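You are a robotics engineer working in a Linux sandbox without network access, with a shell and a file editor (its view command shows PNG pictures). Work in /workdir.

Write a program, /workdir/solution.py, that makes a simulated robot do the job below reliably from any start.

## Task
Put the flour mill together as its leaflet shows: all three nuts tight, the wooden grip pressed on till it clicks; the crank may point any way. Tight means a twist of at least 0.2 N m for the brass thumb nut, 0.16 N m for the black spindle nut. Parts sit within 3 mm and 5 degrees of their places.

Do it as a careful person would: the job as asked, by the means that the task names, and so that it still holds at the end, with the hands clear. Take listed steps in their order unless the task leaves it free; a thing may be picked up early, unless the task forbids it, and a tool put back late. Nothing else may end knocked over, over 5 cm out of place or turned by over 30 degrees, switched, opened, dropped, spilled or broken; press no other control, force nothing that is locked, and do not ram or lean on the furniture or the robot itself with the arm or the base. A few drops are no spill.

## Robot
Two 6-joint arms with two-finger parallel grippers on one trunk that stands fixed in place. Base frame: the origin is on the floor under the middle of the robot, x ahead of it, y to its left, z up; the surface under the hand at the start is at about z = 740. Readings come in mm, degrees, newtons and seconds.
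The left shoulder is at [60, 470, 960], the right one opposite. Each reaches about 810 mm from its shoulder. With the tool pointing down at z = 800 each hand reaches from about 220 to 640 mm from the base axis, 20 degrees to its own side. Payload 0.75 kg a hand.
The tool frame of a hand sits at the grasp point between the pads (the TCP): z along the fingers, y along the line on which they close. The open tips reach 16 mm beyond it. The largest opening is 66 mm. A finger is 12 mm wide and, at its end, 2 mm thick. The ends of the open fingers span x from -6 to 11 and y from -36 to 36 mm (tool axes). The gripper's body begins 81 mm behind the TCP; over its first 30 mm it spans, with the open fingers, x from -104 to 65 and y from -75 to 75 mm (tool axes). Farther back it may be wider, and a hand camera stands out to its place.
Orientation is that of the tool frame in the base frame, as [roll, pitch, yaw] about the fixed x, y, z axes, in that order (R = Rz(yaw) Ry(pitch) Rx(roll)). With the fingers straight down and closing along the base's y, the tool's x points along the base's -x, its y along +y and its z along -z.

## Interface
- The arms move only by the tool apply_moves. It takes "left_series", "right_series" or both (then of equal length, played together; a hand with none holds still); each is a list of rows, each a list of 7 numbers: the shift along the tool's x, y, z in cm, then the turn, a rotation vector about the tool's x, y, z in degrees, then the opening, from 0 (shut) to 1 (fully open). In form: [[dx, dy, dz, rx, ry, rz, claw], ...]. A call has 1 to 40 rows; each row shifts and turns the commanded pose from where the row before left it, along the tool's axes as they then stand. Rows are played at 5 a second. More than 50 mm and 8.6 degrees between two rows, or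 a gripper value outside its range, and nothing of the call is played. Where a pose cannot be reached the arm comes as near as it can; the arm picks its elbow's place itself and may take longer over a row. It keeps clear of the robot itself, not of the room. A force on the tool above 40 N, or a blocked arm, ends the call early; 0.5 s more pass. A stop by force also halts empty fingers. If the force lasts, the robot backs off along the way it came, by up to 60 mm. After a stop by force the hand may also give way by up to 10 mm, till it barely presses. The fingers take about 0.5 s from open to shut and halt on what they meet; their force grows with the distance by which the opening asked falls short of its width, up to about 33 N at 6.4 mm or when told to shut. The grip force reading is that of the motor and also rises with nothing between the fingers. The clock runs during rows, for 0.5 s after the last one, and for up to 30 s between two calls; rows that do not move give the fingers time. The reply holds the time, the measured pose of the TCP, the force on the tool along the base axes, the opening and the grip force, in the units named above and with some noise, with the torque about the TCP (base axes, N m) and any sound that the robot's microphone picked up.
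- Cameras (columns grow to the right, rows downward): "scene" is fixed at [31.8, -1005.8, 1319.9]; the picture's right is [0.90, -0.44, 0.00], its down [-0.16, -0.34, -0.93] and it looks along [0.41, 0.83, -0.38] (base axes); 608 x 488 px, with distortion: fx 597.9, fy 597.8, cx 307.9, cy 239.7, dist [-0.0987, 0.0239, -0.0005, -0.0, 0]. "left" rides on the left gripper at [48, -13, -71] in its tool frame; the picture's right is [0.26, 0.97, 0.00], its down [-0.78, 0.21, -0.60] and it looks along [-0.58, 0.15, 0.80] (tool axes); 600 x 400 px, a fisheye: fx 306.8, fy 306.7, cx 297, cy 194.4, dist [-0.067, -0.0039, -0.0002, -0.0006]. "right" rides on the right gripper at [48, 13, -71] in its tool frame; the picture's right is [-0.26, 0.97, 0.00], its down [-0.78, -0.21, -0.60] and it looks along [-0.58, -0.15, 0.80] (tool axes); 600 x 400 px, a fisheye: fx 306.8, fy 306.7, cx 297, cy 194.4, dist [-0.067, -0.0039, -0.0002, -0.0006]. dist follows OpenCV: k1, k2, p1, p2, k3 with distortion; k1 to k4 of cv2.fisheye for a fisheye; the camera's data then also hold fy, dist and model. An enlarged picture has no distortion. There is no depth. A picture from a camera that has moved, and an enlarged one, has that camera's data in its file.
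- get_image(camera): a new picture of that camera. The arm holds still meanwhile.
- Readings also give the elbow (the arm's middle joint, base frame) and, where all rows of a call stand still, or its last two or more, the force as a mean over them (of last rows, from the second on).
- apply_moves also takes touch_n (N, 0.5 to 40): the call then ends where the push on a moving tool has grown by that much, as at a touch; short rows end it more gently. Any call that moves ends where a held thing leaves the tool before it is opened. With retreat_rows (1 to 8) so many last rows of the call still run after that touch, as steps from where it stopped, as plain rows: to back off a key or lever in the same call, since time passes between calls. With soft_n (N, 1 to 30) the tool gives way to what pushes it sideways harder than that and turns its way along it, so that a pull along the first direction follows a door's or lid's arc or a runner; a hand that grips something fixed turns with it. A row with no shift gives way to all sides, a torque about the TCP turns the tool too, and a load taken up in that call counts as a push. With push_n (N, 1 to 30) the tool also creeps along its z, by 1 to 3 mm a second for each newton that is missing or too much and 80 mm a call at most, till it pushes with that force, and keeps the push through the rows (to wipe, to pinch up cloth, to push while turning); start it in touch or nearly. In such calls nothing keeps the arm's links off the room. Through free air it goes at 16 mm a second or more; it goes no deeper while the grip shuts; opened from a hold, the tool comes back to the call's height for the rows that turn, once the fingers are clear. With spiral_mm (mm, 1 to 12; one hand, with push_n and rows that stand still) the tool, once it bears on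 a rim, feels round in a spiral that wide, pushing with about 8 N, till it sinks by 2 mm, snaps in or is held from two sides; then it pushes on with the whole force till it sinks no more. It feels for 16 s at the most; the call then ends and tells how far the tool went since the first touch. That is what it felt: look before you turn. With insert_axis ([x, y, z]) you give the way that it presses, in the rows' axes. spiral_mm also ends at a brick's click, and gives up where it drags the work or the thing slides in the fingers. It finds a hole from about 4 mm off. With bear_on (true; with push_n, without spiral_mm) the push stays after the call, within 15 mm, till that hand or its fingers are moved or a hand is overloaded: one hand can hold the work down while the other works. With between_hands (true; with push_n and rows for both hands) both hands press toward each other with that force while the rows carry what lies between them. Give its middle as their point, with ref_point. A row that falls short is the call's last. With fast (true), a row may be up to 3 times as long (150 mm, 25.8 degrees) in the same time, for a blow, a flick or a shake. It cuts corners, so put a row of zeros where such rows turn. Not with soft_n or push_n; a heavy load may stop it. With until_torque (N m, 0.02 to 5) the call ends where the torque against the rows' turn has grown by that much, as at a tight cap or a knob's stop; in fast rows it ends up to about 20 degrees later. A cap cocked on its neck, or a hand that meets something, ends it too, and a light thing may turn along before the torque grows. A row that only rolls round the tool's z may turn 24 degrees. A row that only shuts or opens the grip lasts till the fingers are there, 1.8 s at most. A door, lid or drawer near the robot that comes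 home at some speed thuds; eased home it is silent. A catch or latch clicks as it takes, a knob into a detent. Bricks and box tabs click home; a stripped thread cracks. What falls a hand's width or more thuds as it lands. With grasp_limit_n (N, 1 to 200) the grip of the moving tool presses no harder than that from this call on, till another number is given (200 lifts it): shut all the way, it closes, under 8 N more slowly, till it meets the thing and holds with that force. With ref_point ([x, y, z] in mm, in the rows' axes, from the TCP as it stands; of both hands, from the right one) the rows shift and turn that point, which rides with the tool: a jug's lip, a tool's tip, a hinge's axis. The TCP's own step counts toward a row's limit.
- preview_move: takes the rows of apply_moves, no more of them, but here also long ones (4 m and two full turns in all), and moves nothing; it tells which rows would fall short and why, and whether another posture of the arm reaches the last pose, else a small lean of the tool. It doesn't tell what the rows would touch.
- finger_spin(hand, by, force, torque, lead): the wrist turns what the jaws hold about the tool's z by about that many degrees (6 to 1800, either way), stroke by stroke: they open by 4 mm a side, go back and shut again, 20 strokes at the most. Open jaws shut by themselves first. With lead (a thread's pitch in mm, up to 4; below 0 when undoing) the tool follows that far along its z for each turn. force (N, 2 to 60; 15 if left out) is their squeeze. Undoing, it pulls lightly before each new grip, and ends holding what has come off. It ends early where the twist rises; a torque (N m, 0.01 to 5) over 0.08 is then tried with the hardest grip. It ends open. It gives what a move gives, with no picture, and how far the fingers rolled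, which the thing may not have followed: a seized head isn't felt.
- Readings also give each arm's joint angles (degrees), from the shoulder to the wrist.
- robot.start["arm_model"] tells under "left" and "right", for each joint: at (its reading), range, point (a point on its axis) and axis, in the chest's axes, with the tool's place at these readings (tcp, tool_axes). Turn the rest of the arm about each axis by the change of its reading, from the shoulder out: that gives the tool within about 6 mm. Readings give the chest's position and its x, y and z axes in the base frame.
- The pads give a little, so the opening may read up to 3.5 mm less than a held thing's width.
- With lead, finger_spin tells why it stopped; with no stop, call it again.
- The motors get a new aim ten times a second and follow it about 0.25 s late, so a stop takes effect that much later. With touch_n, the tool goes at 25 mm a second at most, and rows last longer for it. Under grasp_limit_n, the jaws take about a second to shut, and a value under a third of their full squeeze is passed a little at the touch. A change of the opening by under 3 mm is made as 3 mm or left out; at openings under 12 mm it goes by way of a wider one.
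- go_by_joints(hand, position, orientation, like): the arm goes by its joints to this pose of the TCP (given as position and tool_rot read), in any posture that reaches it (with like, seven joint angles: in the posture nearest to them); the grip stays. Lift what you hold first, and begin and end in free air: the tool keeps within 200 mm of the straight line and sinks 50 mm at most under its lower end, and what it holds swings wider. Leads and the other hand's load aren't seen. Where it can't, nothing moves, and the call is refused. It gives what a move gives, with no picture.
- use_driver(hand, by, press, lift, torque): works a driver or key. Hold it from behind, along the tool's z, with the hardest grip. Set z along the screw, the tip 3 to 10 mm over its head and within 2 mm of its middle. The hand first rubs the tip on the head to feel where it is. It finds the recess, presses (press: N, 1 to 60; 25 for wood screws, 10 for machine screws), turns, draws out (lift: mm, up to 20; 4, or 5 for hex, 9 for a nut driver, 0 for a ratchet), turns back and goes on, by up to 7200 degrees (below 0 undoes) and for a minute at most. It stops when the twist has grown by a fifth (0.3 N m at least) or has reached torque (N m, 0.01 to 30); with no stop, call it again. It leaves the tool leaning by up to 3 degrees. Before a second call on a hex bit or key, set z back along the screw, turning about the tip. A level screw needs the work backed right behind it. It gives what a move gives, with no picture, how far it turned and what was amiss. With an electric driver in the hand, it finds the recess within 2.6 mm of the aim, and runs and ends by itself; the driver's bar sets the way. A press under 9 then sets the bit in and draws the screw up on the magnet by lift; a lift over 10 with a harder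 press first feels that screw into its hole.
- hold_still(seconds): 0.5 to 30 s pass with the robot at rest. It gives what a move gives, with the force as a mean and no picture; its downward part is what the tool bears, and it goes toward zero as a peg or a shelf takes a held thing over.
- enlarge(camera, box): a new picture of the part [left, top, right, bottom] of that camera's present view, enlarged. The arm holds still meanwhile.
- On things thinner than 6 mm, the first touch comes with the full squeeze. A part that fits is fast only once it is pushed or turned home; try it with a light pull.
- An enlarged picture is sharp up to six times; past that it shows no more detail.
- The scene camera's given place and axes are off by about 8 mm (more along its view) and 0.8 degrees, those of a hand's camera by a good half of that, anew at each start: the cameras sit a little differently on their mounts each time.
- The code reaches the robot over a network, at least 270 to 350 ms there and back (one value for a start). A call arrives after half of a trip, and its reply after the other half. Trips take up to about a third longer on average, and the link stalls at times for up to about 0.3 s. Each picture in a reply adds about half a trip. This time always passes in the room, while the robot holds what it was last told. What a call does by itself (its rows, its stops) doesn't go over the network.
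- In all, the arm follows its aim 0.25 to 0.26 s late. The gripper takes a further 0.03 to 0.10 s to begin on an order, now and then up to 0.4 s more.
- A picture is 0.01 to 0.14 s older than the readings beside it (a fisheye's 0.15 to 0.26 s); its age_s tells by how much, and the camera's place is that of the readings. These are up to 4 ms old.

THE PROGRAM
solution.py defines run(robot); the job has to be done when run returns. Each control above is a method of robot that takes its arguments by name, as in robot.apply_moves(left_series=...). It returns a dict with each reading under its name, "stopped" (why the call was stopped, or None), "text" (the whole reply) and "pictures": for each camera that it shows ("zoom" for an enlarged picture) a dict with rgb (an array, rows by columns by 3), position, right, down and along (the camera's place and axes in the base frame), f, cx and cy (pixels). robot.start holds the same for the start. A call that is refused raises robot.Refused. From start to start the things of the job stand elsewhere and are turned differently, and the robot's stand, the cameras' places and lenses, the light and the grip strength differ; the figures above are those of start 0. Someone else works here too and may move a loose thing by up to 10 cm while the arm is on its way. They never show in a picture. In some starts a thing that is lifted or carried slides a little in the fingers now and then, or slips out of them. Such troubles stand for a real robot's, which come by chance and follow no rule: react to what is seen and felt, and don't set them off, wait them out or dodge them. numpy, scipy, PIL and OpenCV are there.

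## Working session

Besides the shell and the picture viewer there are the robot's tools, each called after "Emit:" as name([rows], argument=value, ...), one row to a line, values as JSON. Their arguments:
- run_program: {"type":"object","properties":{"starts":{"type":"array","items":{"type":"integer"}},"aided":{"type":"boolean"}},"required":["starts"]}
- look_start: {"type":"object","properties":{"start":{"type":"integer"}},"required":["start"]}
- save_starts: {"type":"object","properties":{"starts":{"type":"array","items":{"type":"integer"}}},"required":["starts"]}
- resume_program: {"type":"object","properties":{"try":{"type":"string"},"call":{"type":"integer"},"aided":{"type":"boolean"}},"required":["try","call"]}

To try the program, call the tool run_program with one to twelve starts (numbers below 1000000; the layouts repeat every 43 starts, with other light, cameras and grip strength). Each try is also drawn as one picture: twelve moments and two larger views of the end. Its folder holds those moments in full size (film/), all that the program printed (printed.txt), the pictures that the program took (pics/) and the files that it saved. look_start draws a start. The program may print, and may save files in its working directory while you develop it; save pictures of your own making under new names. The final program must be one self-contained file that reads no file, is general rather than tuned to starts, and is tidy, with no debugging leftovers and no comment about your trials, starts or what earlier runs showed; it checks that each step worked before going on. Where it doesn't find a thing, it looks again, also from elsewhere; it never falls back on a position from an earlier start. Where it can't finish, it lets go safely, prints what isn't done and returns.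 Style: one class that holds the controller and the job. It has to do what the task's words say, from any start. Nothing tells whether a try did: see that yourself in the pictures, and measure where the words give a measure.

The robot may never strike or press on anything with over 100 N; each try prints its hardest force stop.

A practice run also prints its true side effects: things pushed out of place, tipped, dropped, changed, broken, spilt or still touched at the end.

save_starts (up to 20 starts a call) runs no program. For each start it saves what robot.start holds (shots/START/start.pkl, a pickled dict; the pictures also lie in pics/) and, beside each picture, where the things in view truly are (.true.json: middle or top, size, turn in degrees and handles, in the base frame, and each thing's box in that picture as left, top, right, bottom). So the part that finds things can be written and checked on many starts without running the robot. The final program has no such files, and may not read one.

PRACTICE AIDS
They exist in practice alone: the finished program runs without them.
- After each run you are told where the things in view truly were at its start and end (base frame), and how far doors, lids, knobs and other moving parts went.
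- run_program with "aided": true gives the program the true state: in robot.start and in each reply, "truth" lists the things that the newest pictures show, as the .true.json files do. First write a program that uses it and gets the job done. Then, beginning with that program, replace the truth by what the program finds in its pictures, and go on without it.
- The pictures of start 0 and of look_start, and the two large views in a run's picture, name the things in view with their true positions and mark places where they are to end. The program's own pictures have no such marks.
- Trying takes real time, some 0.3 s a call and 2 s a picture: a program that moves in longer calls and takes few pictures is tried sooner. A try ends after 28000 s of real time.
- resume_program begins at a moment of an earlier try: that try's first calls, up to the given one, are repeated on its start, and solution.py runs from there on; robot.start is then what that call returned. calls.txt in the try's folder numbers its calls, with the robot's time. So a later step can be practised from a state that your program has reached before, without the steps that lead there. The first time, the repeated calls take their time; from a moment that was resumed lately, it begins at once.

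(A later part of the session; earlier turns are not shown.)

```bash
cd /workdir && wc -l src/*.py && cat build.sh
```

```text
Arm hysteresis (cmd-q, deg): shoulder -1.7..-0.25, elbow -0.75..-0.15, others +-0.12; random scatter +-0.5 mm per call, slow creep at rest. "Someone" moves things when the hand approaches (seen: crank 30 mm).
Design: error-state Kalman filter over entities (tools, cameras, parts; parent+local pose), match(view,key)=grid search+edge refine per thing; idle hand = watcher camera at the mill.
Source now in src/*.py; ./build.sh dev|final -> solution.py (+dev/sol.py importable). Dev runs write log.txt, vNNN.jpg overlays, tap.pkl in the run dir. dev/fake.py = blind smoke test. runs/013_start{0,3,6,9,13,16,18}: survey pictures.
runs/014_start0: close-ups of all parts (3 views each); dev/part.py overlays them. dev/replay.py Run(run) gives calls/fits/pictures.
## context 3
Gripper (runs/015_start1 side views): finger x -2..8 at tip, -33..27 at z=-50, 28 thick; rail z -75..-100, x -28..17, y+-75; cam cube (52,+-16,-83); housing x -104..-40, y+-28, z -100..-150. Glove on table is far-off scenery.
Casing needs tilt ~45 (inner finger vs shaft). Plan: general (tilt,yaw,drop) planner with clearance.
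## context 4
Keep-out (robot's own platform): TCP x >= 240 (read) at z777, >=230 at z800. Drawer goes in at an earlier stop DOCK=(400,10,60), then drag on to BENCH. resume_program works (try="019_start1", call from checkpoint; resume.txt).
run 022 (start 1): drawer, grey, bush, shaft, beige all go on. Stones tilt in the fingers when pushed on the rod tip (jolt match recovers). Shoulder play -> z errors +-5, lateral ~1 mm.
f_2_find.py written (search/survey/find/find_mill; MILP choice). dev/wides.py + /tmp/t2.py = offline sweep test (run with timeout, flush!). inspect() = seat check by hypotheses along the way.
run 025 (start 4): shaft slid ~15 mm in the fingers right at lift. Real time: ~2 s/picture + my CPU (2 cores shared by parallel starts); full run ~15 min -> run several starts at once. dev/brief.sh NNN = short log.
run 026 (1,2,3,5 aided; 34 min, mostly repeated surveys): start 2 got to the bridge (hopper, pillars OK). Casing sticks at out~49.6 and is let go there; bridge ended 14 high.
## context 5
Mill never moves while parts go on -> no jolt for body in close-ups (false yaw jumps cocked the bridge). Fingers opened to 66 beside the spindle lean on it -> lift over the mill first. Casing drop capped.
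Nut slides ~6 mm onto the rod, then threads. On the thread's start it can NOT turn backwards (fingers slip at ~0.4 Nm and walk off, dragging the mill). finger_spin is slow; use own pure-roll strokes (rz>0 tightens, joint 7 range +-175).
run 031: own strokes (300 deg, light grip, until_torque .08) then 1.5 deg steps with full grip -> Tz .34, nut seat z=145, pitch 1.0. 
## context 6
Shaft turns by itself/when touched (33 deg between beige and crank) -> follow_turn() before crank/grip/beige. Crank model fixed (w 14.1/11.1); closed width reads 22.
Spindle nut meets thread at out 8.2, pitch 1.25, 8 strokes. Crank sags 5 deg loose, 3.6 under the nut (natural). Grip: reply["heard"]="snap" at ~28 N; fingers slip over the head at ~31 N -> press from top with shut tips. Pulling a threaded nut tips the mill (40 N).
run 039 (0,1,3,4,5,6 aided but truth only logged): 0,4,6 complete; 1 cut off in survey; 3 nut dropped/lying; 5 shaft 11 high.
  212 src/a_geometry.py
   65 src/b_parts.py
   73 src/b_shapes.py
  229 src/c_pictures.py
  104 src/d_arms.py
  238 src/e_core.py
  104 src/f_1_plan.py
  115 src/f_2_find.py
   56 src/f_3_drag.py
  254 src/f_4_parts.py
   94 src/f_5_nuts.py
   82 src/f_6_job.py
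   21 src/x_exp.py
    4 src/y_run.py
  123 src/z_dev.py
 1774 total
#!/bin/bash
# ./build.sh dev|final
cd /workdir
cat src/a_geometry.py src/b_shapes.py src/b_parts.py src/c_pictures.py src/d_arms.py src/e_core.py $(ls src/f_*.py 2>/dev/null) > dev/sol.py
if [ "$1" = final ]; then cat dev/sol.py src/y_run.py > solution.py; else cat dev/sol.py src/z_dev.py src/x_exp.py > solution.py; fi
python3 -c "import ast;ast.parse(open('/workdir/solution.py').read())"
```

```bash
cd /workdir && cat src/f_6_job.py src/y_run.py src/x_exp.py src/z_dev.py
```

```text
    # ------------------------------------------------------------ the job

    def check_seat(self, name, most):
        """Notes whether a part, at most that far out, is on its seat, or a nut on its thread."""
        out = self.inspect(name, most)
        if out == np.inf:
            self.lose(name)
        elif out < PARTS[name].thread + PARTS[name].near:
            self.seated.add(name)
        return name in self.seated

    def recover(self, name):
        """Looks for a lost part: on its way to the seat if it was last there, then on the table."""
        part = PARTS[name]
        if name in self.items and self.miss(name, 0, 0)[1] < 25:
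            self.move({hand: self.flight(hand, self.post(hand)) for hand in HANDS})
            self.enter_seated(name, heading(inv(self.pose(part.on)) @ self.pose(name)))
            self.check_seat(name, part.gates[0] + 4)
        if not self.known(name):
            self.find(name)

    def put_on(self, name):
        """Brings a part to its seat, or a nut to its thread."""
        if PARTS[name].on != "body" and name not in self.mounted():
            self.follow_turn(PARTS[name].on)
        hand = self.grasp(name)
        if not self.arms[hand].taken.on_mill:
            self.places[name] = self.arms[hand].taken.pose
        self.clicked = False
        self.lift(name, hand)
        if not self.check_seat(name, self.place(name, hand)):
            raise Setback(f"the {name} is not in its place")

    def mount(self, name):
        """Does the leaflet's step for one part."""
        if not self.known(name):
            self.recover(name)
        if name not in self.seated:
            self.put_on(name)
        if PARTS[name].thread:
            self.tighten(name)
        if name == "grip" and not self.clicked:
            self.press_home(name)

    def insist(self, step, *arguments):
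        """Tries a step anew after each setback, up to six times."""
        for attempt in range(6):
            try:
                if not self.known("body"):
                    self.find_mill()
                return step(*arguments)
            except Setback as setback:
                say(f"note {setback}")
                self.free_hands()
                if attempt == 5 or attempt > 3:
                    raise

    def calibrate(self):
        """Learns how each hand's camera sits from the sight of its fingers."""
        self.move({hand: [self.station(hand, np.array([550, y]))] for hand, y in zip(HANDS, (40, -40))})
        for hand in HANDS:
            self.match(self.shoot(hand, carry(self.pose(hand), [(0, -50, 16), (0, 50, 16), (0, 0, -20)])), hand + " fingers")

    def assemble(self):
        self.calibrate()
        self.insist(self.survey)
        self.insist(self.fetch_mill, DOCK)
        for name in list(PARTS)[1:]:
            self.insist(self.mount, name)
            if name == "drawer":
                self.insist(self.fetch_mill, BENCH)
            self.done.append(name)

    def work(self):
        """Does the job, or as much of it as can be done."""
        try:
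            self.assemble()
            print("The mill is put together.")
        except Exception as error:
            print(f"Stopped, as {error}. Not done:", ", ".join(name for name in list(PARTS)[1:] if name not in self.done))
            self.free_hands()


def run(robot):
    MillAssembler(robot).work()
def experiment(s):
    mount, fetch = s.mount, s.fetch_mill
    if not s.resumed:
        s.calibrate()
        s.insist(s.survey)
        for n in s.parts():
            T = s.pose(n); B = s.bones(n); c = (B.min(0) + B.max(0)) / 2
            ts = [t for t in s.robot.start.get("truth", []) if NAMES.get(t["name"]) == PARTS[n].kind]
            e = min([norm(c[:2] - t["centre"][:2]) for t in ts] + [999])
            if ts and e > 14: say("note survey", n, c.round(), "off by %.0f" % e)
        say("note missing", s.missing(PARTS))
        s.checkpoint("survey")
    if "drawer" not in s.seated: s.insist(s.fetch_mill, DOCK); s.tell("body"); s.checkpoint("body")
    for n in list(PARTS)[1:]:
        if n in s.done: continue
        s.insist(s.mount, n)
        s.tell(n)
        if n == "drawer": s.insist(s.fetch_mill, BENCH); s.tell(n, "body")
        s.done.append(n)
        s.checkpoint(n)
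    s.tell("crank"); print("all done")


# ================================================================ DEV ONLY
import pickle, time, os, traceback
np.set_printoptions(precision=2, suppress=True, linewidth=220)
LOG = open("log.txt", "w")
def say(*a):
    print(*a, file=LOG); LOG.flush()


NAMES={'red mill body':'body','flour drawer':'drawer','grey millstone':'grey stone','brass bush':'bush','drive shaft':'shaft','beige millstone':'beige stone','wooden stone casing':'casing','copper hopper':'hopper','black pillar':'pillar','red bridge bar':'bridge','mill crank':'crank','brass thumb nut':'thumb nut','black spindle nut':'spindle nut','wooden crank grip':'grip'}


class Tap:
    def __init__(s, robot):
        s.robot, s.start, s.Refused, s.calls = robot, robot.start, robot.Refused, []
        s.true, s.offset = {}, 0; s.keep("start", {}, robot.start)
    def keep(s, name, kw, r):
        d = {k: v for k, v in r.items() if k != "pictures"}
        d["pictures"] = {c: {k: v for k, v in p.items() if k != "rgb"} for c, p in r.get("pictures", {}).items()}
        s.calls.append((name, kw, d))
    def __getattr__(s, name):
        def call(**kw):
            r = getattr(s.robot, name)(**kw); s.keep(name, kw, r)
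            notes = [l for l in r["text"].split("\n") if l and not l.startswith(("left_", "right_", "t:", "chest", "truth")) and "joints allow" not in l and "stops so far" not in l]
            for t in r.get("truth", []):
                if t["name"] in NAMES: s.true.setdefault(NAMES[t["name"]], [])
            for n in {NAMES.get(t["name"]) for t in r.get("truth", [])} - {None}: s.true[n] = [t for t in r["truth"] if NAMES.get(t["name"]) == n]
            if name not in ("get_image", "enlarge") and (notes or r["stopped"]): say("   #%d" % (len(s.calls) - 1), name, r["stopped"], " | ".join(notes)[:400])
            return r
        return call


class Dev(MillAssembler):
    def __init__(s, robot):
        s.views, s.fits, s.number = [], [], 0
        super().__init__(robot)
    def shoot(s, camera, *a, **k):
        v = super().shoot(camera, *a, **k); s.number += 1; v.number = s.number
        v.canvas = v.rgb.astype("u1").copy(); v.call = len(s.robot.calls) - 1
        s.views.append(v); s.flush(3)
        return v
    def flush(s, keep):
        while len(s.views) > keep:
            v = s.views.pop(0); cv2.imwrite("v%03d.jpg" % v.number, v.canvas[..., ::-1], [cv2.IMWRITE_JPEG_QUALITY, 88])
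    def match(s, view, name, *a, **k):
        before = inv(s.pose(view.camera)) @ s.pose(name); t = time.process_time()
        global align
        real, got = align, []
        def spy(*args):
            got.append((args, real(*args))); return got[-1][1]
        align = spy
        try: score = super().match(view, name, *a, **k)
        finally: align = real
        after = inv(s.pose(view.camera)) @ s.pose(name)
        args, fit = min(got, key=lambda g: norm(gap(g[1].pose, after)) if g[1] else 0) if score else got[0]
        if fit:
            after = inv(s.pose(view.camera)) @ s.pose(name); took = not np.allclose(after, before); R = s.pose(view.camera)[:3, :3]; g = gap(fit.pose, before)
            say("   v%03d %-5s %-13s %s %.2f n%4d u%.1f" % (view.number, view.camera[:5], name, ("ok " if args is got[0][0] else "JLT") if took else "REJ", fit.score, fit.count, norm(fit.unknowns)), np.r_[R @ g[:3], R @ g[3:]].round(1), "%.1fs" % (time.process_time() - t))
            P, T = visible(view, args[1], fit.pose, args[3], 5)
            for u, v in project(view, carry(fit.pose, P)).round().astype(int): view.canvas[v:v + 2, u] = (0, 255, 0) if took else (255, 0, 255)
            s.fits.append(dict(view=view.number, camera=view.camera, name=name, before=before, pose=fit.pose, cov=args[4], score=fit.score, took=took,
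                               world={n: inv(s.pose(view.camera)) @ s.pose(n) for n in [*s.parts(), *HANDS]}, widths={h: a.width for h, a in s.arms.items()}, cam=s.pose(view.camera)))
        else: say("   v%03d %-5s %-13s hidden" % (view.number, view.camera[:5], name))
        return score
    def play(s, paths, *a, **k):
        ok = super().play(paths, *a, **k)
        for h, p in paths.items():
            e = gap(s.pose(h), p[-1])
            say("   #%d %-5s to" % (len(s.robot.calls) - 1, h), p[-1][:3, 3].round(0), "err", e.round(1), "F", np.round(s.reply[h + "_wrist_force"]), "w", s.reply[h + "_width"], *(["strain", s.arms[h].strain.round(1)] if k.get("contact") else []))
        return ok
    def squeeze(s, **k):
        super().squeeze(**k); say("   #%d squeeze" % (len(s.robot.calls) - 1), k, [(s.reply[h + "_width"], s.reply[h + "_finger_force"]) for h in k])
    def plan_pick(s, name):
        t = time.process_time(); c, h, g = r = super().plan_pick(name); T = s.pose(name) @ g
        say("   plan", name, h, "cost %.1f tilt %.0f swing %.0f" % (c, 180 - lean(T), wrap(facing(T) - outward(s.arms[h], T))), "place %.1f %s" % (lambda c, t: (c, np.array(t)))(*s.plan_place(name, h, g)), "%.1fs" % (time.process_time() - t))
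        return r
    def roll(s, hand, turn, *a, **k):
        ok = super().roll(hand, turn, *a, **k)
        if abs(turn) > 5: say("   #%d roll %.0f ->" % (len(s.robot.calls) - 1, turn), s.arms[hand].joints[5], s.pose(hand)[:3, 3].round(1), "F", np.round(s.reply[hand + "_wrist_force"]), "w", s.arms[hand].width, s.reply[hand + "_finger_force"])
        return ok
    def tell(s, *names):
        for n in names:
            T = s.pose(n); B = s.bones(n); c = (B.min(0) + B.max(0)) / 2
            say("   est", n, c.round(1), "z %.1f..%.1f yaw %.1f lean %.1f" % (B[:, 2].min(), B[:, 2].max(), heading(T) - 90, lean(T)), "true", [(t["centre"], t["foot_top_z"], t["yaw"], t.get("tilt")) for t in s.robot.true.get(PARTS[n].kind, [])])
    def checkpoint(s, tag):
        pickle.dump({k: v for k, v in s.__dict__.items() if k not in ("robot", "views", "fits", "number")} | {"start": s.robot.start}, open("state_%s.pkl" % tag.replace(" ", ""), "wb"))
        say("checkpoint", tag, "call", len(s.robot.calls) - 1 + s.robot.offset)
    def close(s):
        s.flush(0); pickle.dump((s.robot.calls, s.fits), open("tap.pkl", "wb"))
        for h, a in s.arms.items(): say(h, "flaws", a.flaws, "mount", gap(s.items[h + " camera"].pose, a.mount))
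        say("cpu", time.process_time())


def traced(name):
    inner = getattr(MillAssembler, name)
    def outer(s, *a, **k):
        say("> %s #%d t%.0f" % (name, len(s.robot.calls) - 1, s.reply["t"]), *[x for x in a if isinstance(x, (str, int, float))])
        try: return inner(s, *a, **k)
        except Setback as e:
            say("! Setback in", name, e); raise
    setattr(Dev, name, outer)
for _n in ("survey", "search", "find_mill", "fetch_mill", "drag", "grasp", "set_down", "place", "pass_gate", "find", "tighten", "press_home", "recover", "verify", "thread", "screw", "assemble", "release", "inspect"):
    if hasattr(MillAssembler, _n): traced(_n)


def from_truth(s):
    for t in s.robot.start["truth"]:
        if t["name"] in NAMES:
            n = NAMES[t["name"]]; T = flat(*t["centre"][:2], t["foot_top_z"][0], t["yaw"] + 90)
            if n in ("pillar", "thumb nut"): n += " 2" if n + " 1" in s.items else " 1"
            s.enter(n, None, T @ flat(2, 38, 0) if n == "crank" else T, [2, 2, 1, .05, .05, 1.5 * bool(PARTS[n].period)])


def run(robot):
    tap = Tap(robot)
    if "arm_model" in robot.start and robot.start["t"] < 0.01: job = Dev(tap); job.resumed = None
    else:
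        file, call = open("/workdir/resume.txt").read().split(); state = pickle.load(open(file, "rb"))
        job = Dev.__new__(Dev); job.clicked = False; tap.start, tap.offset = state.pop("start"), int(call); job.__dict__.update(state, robot=tap, views=[], fits=[], number=0, resumed=file.split("state_")[1][:-4])
    try: experiment(job)
    except Exception: say(traceback.format_exc()); print(traceback.format_exc().strip().split("\n")[-1][-200:])
    finally: job.close()
```

```bash
cd /workdir && cat src/a_geometry.py src/b_shapes.py src/b_parts.py
```

```text
from functools import lru_cache
from itertools import combinations
from types import SimpleNamespace as Record

import cv2
import numpy as np
from scipy.optimize import milp
from scipy.spatial import ConvexHull
from scipy.spatial.transform import Rotation

X, Y, Z = np.eye(3)
inv = np.linalg.inv
norm = np.linalg.norm


# ---------------------------------------------------------------- frames (4 x 4; mm and degrees)

def frame(shift=(0, 0, 0), turn=(0, 0, 0)):
    pose = np.eye(4)
    pose[:3, :3] = cv2.Rodrigues(np.radians(np.array(turn, float)))[0]
    pose[:3, 3] = shift
    return pose


def flat(x, y, z, yaw=0.0):
    return frame((x, y, z), (0, 0, yaw))


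def nudge(pose, six):
    """The pose shifted and turned about its own origin, along the axes of its parent."""
    moved = frame(turn=six[3:]) @ pose
    moved[:3, 3] = pose[:3, 3] + six[:3]
    return moved


def nudges(pose, sixes):
    moved = np.tile(pose, (len(sixes), 1, 1))
    moved[:, :3, :3] = Rotation.from_rotvec(sixes[:, 3:], degrees=True).as_matrix() @ pose[:3, :3]
    moved[:, :3, 3] += sixes[:, :3]
    return moved


def gap(pose, start):
    """The six numbers that nudge start to pose."""
    turn = Rotation.from_matrix(pose[:3, :3] @ start[:3, :3].T).as_rotvec(degrees=True)
    return np.r_[pose[:3, 3] - start[:3, 3], turn]


def carry(pose, points):
    return np.asarray(points, float) @ pose[:3, :3].T + pose[:3, 3]


def heading(pose):
    return np.degrees(np.arctan2(pose[1, 0], pose[0, 0]))


def lean(pose):
    return np.degrees(np.arccos(np.clip(pose[2, 2], -1, 1)))


def bearing(vector):
    return np.degrees(np.arctan2(vector[1], vector[0]))


def pointing(position, yaw, tilt=0.0):
    """A tool pose with the fingers down, tipped forward by tilt; the camera trails and looks toward yaw."""
    return flat(*position, yaw) @ frame(turn=(0, 180 - tilt, 0))


def lever(axes, origin):
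    """Takes a nudge along these axes and about this origin to a twist about the base's origin."""
    return np.block([[axes, np.radians(np.cross(origin, axes.T).T)], [np.zeros((3, 3)), axes]])


def wrap(angle, period=360.0):
    return (angle + period / 2) % period - period / 2


# ---------------------------------------------------------------- shapes: edges to match, solids that hide

def shape(*pieces, lines=(), walls=(), solids=()):
    """Joins pieces; lines are (points, tangents), walls are cone sides that show as silhouettes."""
    return Record(lines=[*lines, *(k for p in pieces for k in p.lines)],
                  walls=[*walls, *(k for p in pieces for k in p.walls)],
                  solids=[*solids, *(k for p in pieces for k in p.solids)])


def path(corners, closed=False):
    corners = np.array(corners, float)
    ends = np.roll(corners, -1, 0) if closed else corners[1:]
    lines = []
    for a, b in zip(corners, ends):
        count = max(int(norm(b - a) / 0.5), 1)
        along = (np.arange(count)[:, None] + 0.5) / count
        lines.append((a + along * (b - a), np.tile((b - a) / norm(b - a), (count, 1))))
    return shape(lines=lines)


def circle(radius, z, at=(0, 0), span=(0, 360)):
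    angle = np.radians(np.arange(*span, np.degrees(0.5 / radius)))
    cos, sin = np.cos(angle), np.sin(angle)
    return shape(lines=[(np.c_[at[0] + radius * cos, at[1] + radius * sin, 0 * cos + z], np.c_[-sin, cos, 0 * cos])])


def hull(points):
    corners = np.array(points, float)
    return shape(solids=[Record(corners=corners, planes=np.unique(ConvexHull(corners).equations.round(5), axis=0))])


def level(outline, z):
    return [(x, y, z) for x, y in outline]


def prism(outline, low, high):
    return shape(path(level(outline, low), True), path(level(outline, high), True),
                 *(path([(x, y, low), (x, y, high)]) for x, y in outline),
                 hull(level(outline, low) + level(outline, high)))


def oblong(x0, x1, y0, y1):
    return [(x0, y0), (x1, y0), (x1, y1), (x0, y1)]


def block(x0, x1, y0, y1, z0, z1):
    return hull(level(oblong(x0, x1, y0, y1), z0) + level(oblong(x0, x1, y0, y1), z1))


def rounded(corners, radii):
    """A convex outline, given anticlockwise, with its corners rounded."""
    corners, points = np.array(corners, float), []
    for before, corner, after, radius in zip(np.roll(corners, 1, 0), corners, np.roll(corners, -1, 0), radii):
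        back, on = (before - corner) / norm(before - corner), (after - corner) / norm(after - corner)
        centre = corner + radius * (back + on) / np.sqrt(1 - (back @ on) ** 2)
        first = np.radians(bearing(-back) - 90)
        points += [centre + radius * np.array([np.cos(a), np.sin(a)])
                   for a in np.linspace(first, first + np.arccos(-back @ on), 7)]
    return points


def hexagon(flats):
    return [(flats / 3 ** 0.5 * np.cos(a), flats / 3 ** 0.5 * np.sin(a)) for a in np.arange(6) * np.pi / 3]


def turned(outer, bore=None, rings=(), at=(0, 0)):
    """A body of revolution from (radius, height) lists; rings are the circles that show as edges."""
    outer = np.array(outer, float)
    bore = np.array(bore or [(0, outer[0, 1]), (0, outer[-1, 1])], float)
    walls = [(*at, *a, *b) for a, b in zip(outer, outer[1:]) if b[1] - a[1] > 3]
    return shape(*(circle(r, z, at) for r, z in rings), walls=walls,
                 solids=[Record(planes=None, at=np.array(at, float), outer=outer, bore=bore)])


def outline(model, eye):
    """Points and tangents of the model's edges and silhouettes, for an eye in the model's frame."""
    lines = list(model.lines)
    for x, y, r0, z0, r1, z1 in model.walls:
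        away = np.hypot(eye[0] - x, eye[1] - y)
        cos = (r0 + (r1 - r0) / (z1 - z0) * (eye[2] - z0)) / max(away, 1e-6)
        for side in (-1, 1) if abs(cos) < 1 else ():
            angle = np.arctan2(eye[1] - y, eye[0] - x) + side * np.arccos(cos)
            lines += path([(x + r * np.cos(angle), y + r * np.sin(angle), z) for r, z in ((r0, z0), (r1, z1))]).lines
    return np.vstack([k[0] for k in lines]), np.vstack([k[1] for k in lines])


def hidden(model, points, eye, margin):
    """Which points the model, grown by margin, hides from the eye (all in the model's frame)."""
    ray = eye - points
    mask = np.zeros(len(points), bool)
    for solid in model.solids:
        planes = solid.planes
        if planes is None:
            (x, y), r = solid.at, solid.outer[:, 0].max()
            planes = np.array([[1, 0, 0, -x - r], [-1, 0, 0, x - r], [0, 1, 0, -y - r], [0, -1, 0, y - r],
                               [0, 0, 1, -solid.outer[-1, 1]], [0, 0, -1, solid.outer[0, 1]]])
        rate = ray @ planes[:, :3].T
        rate[np.abs(rate) < 1e-9] = 1e-9
        cut = (margin - points @ planes[:, :3].T - planes[:, 3]) / rate
        enter = np.where(rate < 0, cut, 0).max(1).clip(0)
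        leave = np.where(rate > 0, cut, 1).min(1).clip(None, 1)
        met = np.flatnonzero(enter < leave)
        if solid.planes is None and len(met):
            steps = enter[met, None] + (leave - enter)[met, None] * np.linspace(0, 1, 24)
            probe = points[met, None] + steps[..., None] * ray[met, None]
            radius = norm(probe[..., :2] - solid.at, axis=-1)
            bore = np.interp(probe[..., 2], solid.bore[:, 1], solid.bore[:, 0])
            beyond = radius > np.interp(probe[..., 2], solid.outer[:, 1], solid.outer[:, 0]) + margin
            met = met[~beyond.all(1) & ~((radius < bore - margin) & (bore > 0)).all(1)]
        mask[met] = True
    return mask


def distance(model, points, hollow=False):
    """A lower bound on how far each point lies outside the model's solids (below 0 inside); bores count if hollow."""
    least = np.full(len(points), np.inf)
    for solid in model.solids:
        if solid.planes is None:
            radius, z = norm(points[:, :2] - solid.at, axis=1), points[:, 2]
            away = np.max([radius - np.interp(z, solid.outer[:, 1], solid.outer[:, 0]),
                           z - solid.outer[-1, 1], solid.outer[0, 1] - z], 0)
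            if hollow:
                away = np.maximum(away, 0.5 * (np.interp(z, solid.bore[:, 1], solid.bore[:, 0]) - radius))
        else:
            away = (points @ solid.planes[:, :3].T + solid.planes[:, 3]).max(1)
        least = np.minimum(least, away)
    return least


def skeleton(model):
    """Points a few millimetres apart on the model's edges and sides."""
    return np.vstack([outline(model, 1e4 * eye)[0][::6] for eye in (X, Y)])


@lru_cache(None)
def fingers(width):
    """Both fingers in the tool's frame."""
    pieces = []
    for side in (-1, 1):
        def spots(*points):
            return [(x + 2.8, side * (width / 2 + y), z) for x, y, z in points]
        pieces += [path(spots((5, -0.1, 16), (-5, -0.1, 16), (-23.7, 5.1, -34))),
                   path(spots((5, 1.1, 16), (13.2, 22.5, -29))),
                   hull(spots((5, 0.4, 16), (-5, 0.4, 16), (5, 1, 16), (-5, 1, 16), (-36, 9, -68), (-36, 36, -68),
                              (19, 36, -60), (20, 7, -50), (20, 7, -68))),
                   hull(spots((19, 7, -48), (19, 40, -48), (30, 7, -53), (30, 40, -53), (33, 7, -68), (33, 40, -68),
                              (19, 7, -68), (19, 40, -68)))]
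    return shape(*pieces)


@lru_cache(None)
def gripper(width):
    """The room that a hand takes up: fingers, rail, camera, motor, housing and wrist."""
    sections = ((-4, 8, 0, 2, 16), (-27, 17, 4, 24, -35), (-33, 27, 6, 28, -50), (-25, 19, 7, 28, -75))
    return shape(*(hull([(x, side * (width / 2 + y), z) for x0, x1, y0, y1, z in sections for x, y in oblong(x0, x1, y0, y1)])
                   for side in (-1, 1)),
                 block(-29, 18, -76, 76, -100, -76), block(-37, 29, -76, 76, -100, -96), block(18, 65, -28, 28, -94, -71),
                 block(-104, 15, -30, 30, -150, -100), block(-40, 40, -40, 40, -230, -130))


def rod(radius, y, top):
    return turned([(radius, 56), (radius, top - 2), (0.65 * radius, top)], rings=[(0.65 * radius, top), (radius, 56)], at=(0, y))


def nut(radius, collar, shoulder, height, bore):
    return turned([(collar, 0), (collar, shoulder - 0.01), (radius, shoulder), (radius, height - 1), (radius - 0.7, height)],
                  [(bore, 0), (bore, height)], [(radius, shoulder), (radius - 0.4, height - 0.2), (bore, height)])


def plate(corners, low, high):
    return shape(path(level(corners, low), True), path(level(corners, high), True),
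                 hull(level(corners[::3], low) + level(corners[::3], high)))


MOUTH = path([(-67, -30, 12.3), (-67, -30, 43.2), (-67, 30, 43.2), (-67, 30, 12.3)], True)
SHAPES = {
    "body": shape(
        MOUTH, path(level(oblong(-67, 67, -79, 79), 56), True),
        *(path(level(oblong(-68, 68, -80, 80), z), True) for z in (5, 44.6, 55.2)),
        *(path([(x, y, 12), (x, y, 44)]) for x, y in oblong(-67, 67, -78.3, 78.3)),
        block(-66.8, 66.8, -78, 78, 4, 55.9), block(-68, 68, -80, 80, 45, 55.2),
        rod(4, 0, 190.3), rod(3, 64, 158.6), rod(3, -64, 158.6)),
    "drawer": shape(
        prism(oblong(-45.3, -38, -34, 34), 0.3, 34.8), block(-68, -45, -7.5, 7.5, 11, 26),
        path(level(oblong(-38, 68, -27.8, 27.8), 28.1)), path(level(oblong(-38, 64.4, -24.2, 24.2), 28.1)),
        path(level(oblong(-38, 68, -27.8, 27.8), 0.3)), *(path([(68, y, 0), (68, y, 28)]) for y in (-27.8, 27.8)),
        block(-38, 68, -27.8, -24.2, 0, 28), block(-38, 68, 24.2, 27.8, 0, 28), block(64.4, 68, -27.8, 27.8, 0, 28),
        block(-38, 68, -27.8, 27.8, 0, 3)),
    "grey stone": turned([(28, 0), (28, 18)], [(4.5, 0), (4.5, 18)], [(28, 0.9), (28, 17.5), (4.5, 16.8)]),
    "bush": turned([(9, 0), (9, 8.3), (8.3, 9)], [(4.5, 0), (4.5, 9)], [(9, 0.7), (9, 8.3), (8.3, 9), (5.5, 9), (4.5, 8)]),
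    "shaft": shape(prism(hexagon(20.2), 0, 14), prism(hexagon(13.3), 84, 96),
                   turned([(9, 14), (9, 83.2), (8.2, 84)], rings=[(9, 83.2), (4.4, 96)])),
    "beige stone": shape(turned([(28, 0), (28, 20)], [(11, 0), (11, 20)], [(28, 0.6), (28, 19)]),
                         path(level(hexagon(21.2), 20), True)),
    "casing": turned([(40, 0), (40, 42)], [(29.2, 0), (29.2, 40), (31.4, 42)], [(40, 0.2), (40, 42), (31.4, 42), (29.2, 40)]),
    "hopper": turned([(32, 0), (32, 5), (51, 28), (51, 41)], [(13.4, 0), (13.4, 5), (49.3, 29), (49.3, 41)],
                     [(51, 41), (49.3, 41), (51, 28), (49.3, 29), (13.4, 5)]),
    "pillar": turned([(9, 0), (9, 81.5), (8.5, 82)], [(3.5, 0), (3.5, 82)], [(9, 0.5), (9, 81.5), (3.5, 81)]),
    "bridge": shape(prism(oblong(-15, 15, -78, 78), 0, 8), circle(9.6, 8), circle(3.6, 8, (0, 64)), circle(3.6, 8, (0, -64))),
    "crank": shape(plate(rounded([(-11.1, -87), (11.1, -87), (14.1, 14), (-14.1, 14)], [10.7, 10.7, 6.7, 6.7]), 0.2, 12),
                   path(level(hexagon(14.2), 12), True), turned([(4, 12), (4, 29), (3, 30)], rings=[(3, 30)], at=(0, -76))),
    "thumb nut": nut(13, 7, 4.5, 14, 3.6),
    "spindle nut": nut(16.7, 9, 4.8, 17, 4.5),
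    "grip": turned([(10, 0), (10, 20), (13, 23), (13, 35.5), (9, 38), (3, 40)], rings=[(10, 0.2), (13, 23), (13, 35.5)]),
}


BONES = {kind: skeleton(model) for kind, model in SHAPES.items()}


def part(kind, seat=(0, 0, 0), gates=(), width=0, spot=(0, 0, 0), period=0, on="body", way=Z, **special):
    """How a part is held and where it goes.

    Its shape repeats every period degrees (0: round). The fingers close on width, over spot, whose z is how low they
    go. It comes to its seat on another part from along way, and enters something at each gate's distance from there.
    Where the fingers have no room it may slide home by itself, from as high as drop. A nut meets its thread that far
    out, and is tight at its torque. A loose part may sag by some degrees. It counts as put on when it is that near,
    and as seen when the share least of its edges shows.
    """
    usual = dict(tilts=(0, 15, 25, 35, 45), yaws=(0, 180), keyed=period, drop=0, thread=0, torque=0, sag=0, near=2.5, least=0.5)
    return Record(kind=kind, seat=seat, gates=gates, width=width, spot=spot, period=period, on=on, way=way,
                  **{**usual, **special})


PARTS = {
    "body": part("body", period=360, least=0.6),
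    "drawer": part("drawer", (-30, 0, 12), [106], 15, (-61, 0, 10), 360, way=0.017 * Z - X, yaws=[0], tilts=[11]),
    "grey stone": part("grey stone", (0, 0, 56), [134], 56, (0, 0, 4), drop=48, least=0.4),
    "bush": part("bush", (0, 0, 74), [116], 18, (0, 0, 1.5), drop=48),
    "shaft": part("shaft", (0, 0, 83), [107], 18, (0, 0, 62), 60, keyed=0, tilts=(25, 35, 45), drop=48),
    "beige stone": part("beige stone", (0, 0, -9), [105, 23], 56, (0, 0, 6), 60, "shaft", drop=32),
    "casing": part("casing", (0, 0, 56), [134, 38], 11, (0, 34, 29), tilts=(45, 50, 55), drop=24),
    "hopper": part("hopper", (0, 0, 95), [95, 6], 2, (0, 50, 30), tilts=(0, 10, 20)),
    "pillar 1": part("pillar", (0, 64, 56), [102], 18, (0, 0, 68), drop=48),
    "pillar 2": part("pillar", (0, -64, 56), [102], 18, (0, 0, 68), drop=48),
    "bridge": part("bridge", (0, 0, 138), [41, 20], 30, (0, 0, -1), 180, yaws=[90]),
    "thumb nut 1": part("thumb nut", (0, 64, 145.5), [13], 26, (0, 0, 4), tilts=[0], thread=6, torque=0.2),
    "thumb nut 2": part("thumb nut", (0, -64, 145.5), [13], 26, (0, 0, 4), tilts=[0], thread=6, torque=0.2),
    "crank": part("crank", (0, 0, 84), [12], 25, (0, -24, 2), 360, "shaft", yaws=(90, -90), keyed=60, sag=6),
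    "spindle nut": part("spindle nut", (0, 0, 179), [11], 34, (0, 0, 5), tilts=[0], thread=8.2, torque=0.16),
    "grip": part("grip", (0, -76, 12), [18], 26, (0, 0, 22), on="crank", tilts=(0, 15, 25), near=6, least=0.4),
}
HANDS = ("left", "right")
TABLE = 740
PAD = np.array([1.0, 0, 9])  # the point of the tool between the pads that takes a part
TIP = np.array([2.5, 0, 16])  # the middle of the shut fingers' ends
DOCK = (400, 10, 60)         # x, y and heading of the mill that leave room in front of it for the drawer
BENCH = (305, 0, 62)         # x, y and heading at which both hands reach the mill from straight above
ROUNDS = [([(560, 170), (560, 310), (560, -170), (560, -310)], 400),  # spots to overlook, and from how far
          ([(x, side * y) for side in (1, -1) for x, y in ((640, 120), (640, 260), (500, 400), (470, 240), (470, 80))], 330),
          ([(300, side * y) for side in (1, -1) for y in (30, 170, 320)], 380)]


def overlap(first, second):
    """Whether two things, each with a kind and a pose, would take up the same room."""
    return norm(first.pose[:3, 3] - second.pose[:3, 3]) < 220 and any(
        distance(SHAPES[a.kind], carry(inv(a.pose) @ b.pose, BONES[b.kind])).min() < -1 for a, b in ((first, second), (second, first)))


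def best_choice(guesses, kinds):
    """The guesses with the best scores in all, such that none overlap and no kind comes up more often than in kinds."""
    if not guesses:
        return []
    limits = [([guess.kind == kind for guess in guesses], kinds.count(kind)) for kind in SHAPES]
    limits += [([guess is a or guess is b for guess in guesses], 1) for a, b in combinations(guesses, 2)
               if overlap(a, b) or norm(a.pose[:2, 3] - b.pose[:2, 3]) < 20]
    rows, most = zip(*limits)
    taken = milp([0.3 - guess.score for guess in guesses], integrality=1, bounds=(0, 1),
                 constraints=(np.array(rows, float), 0, most)).x
    return [guess for guess, share in zip(guesses, taken) if share > 0.5]
```

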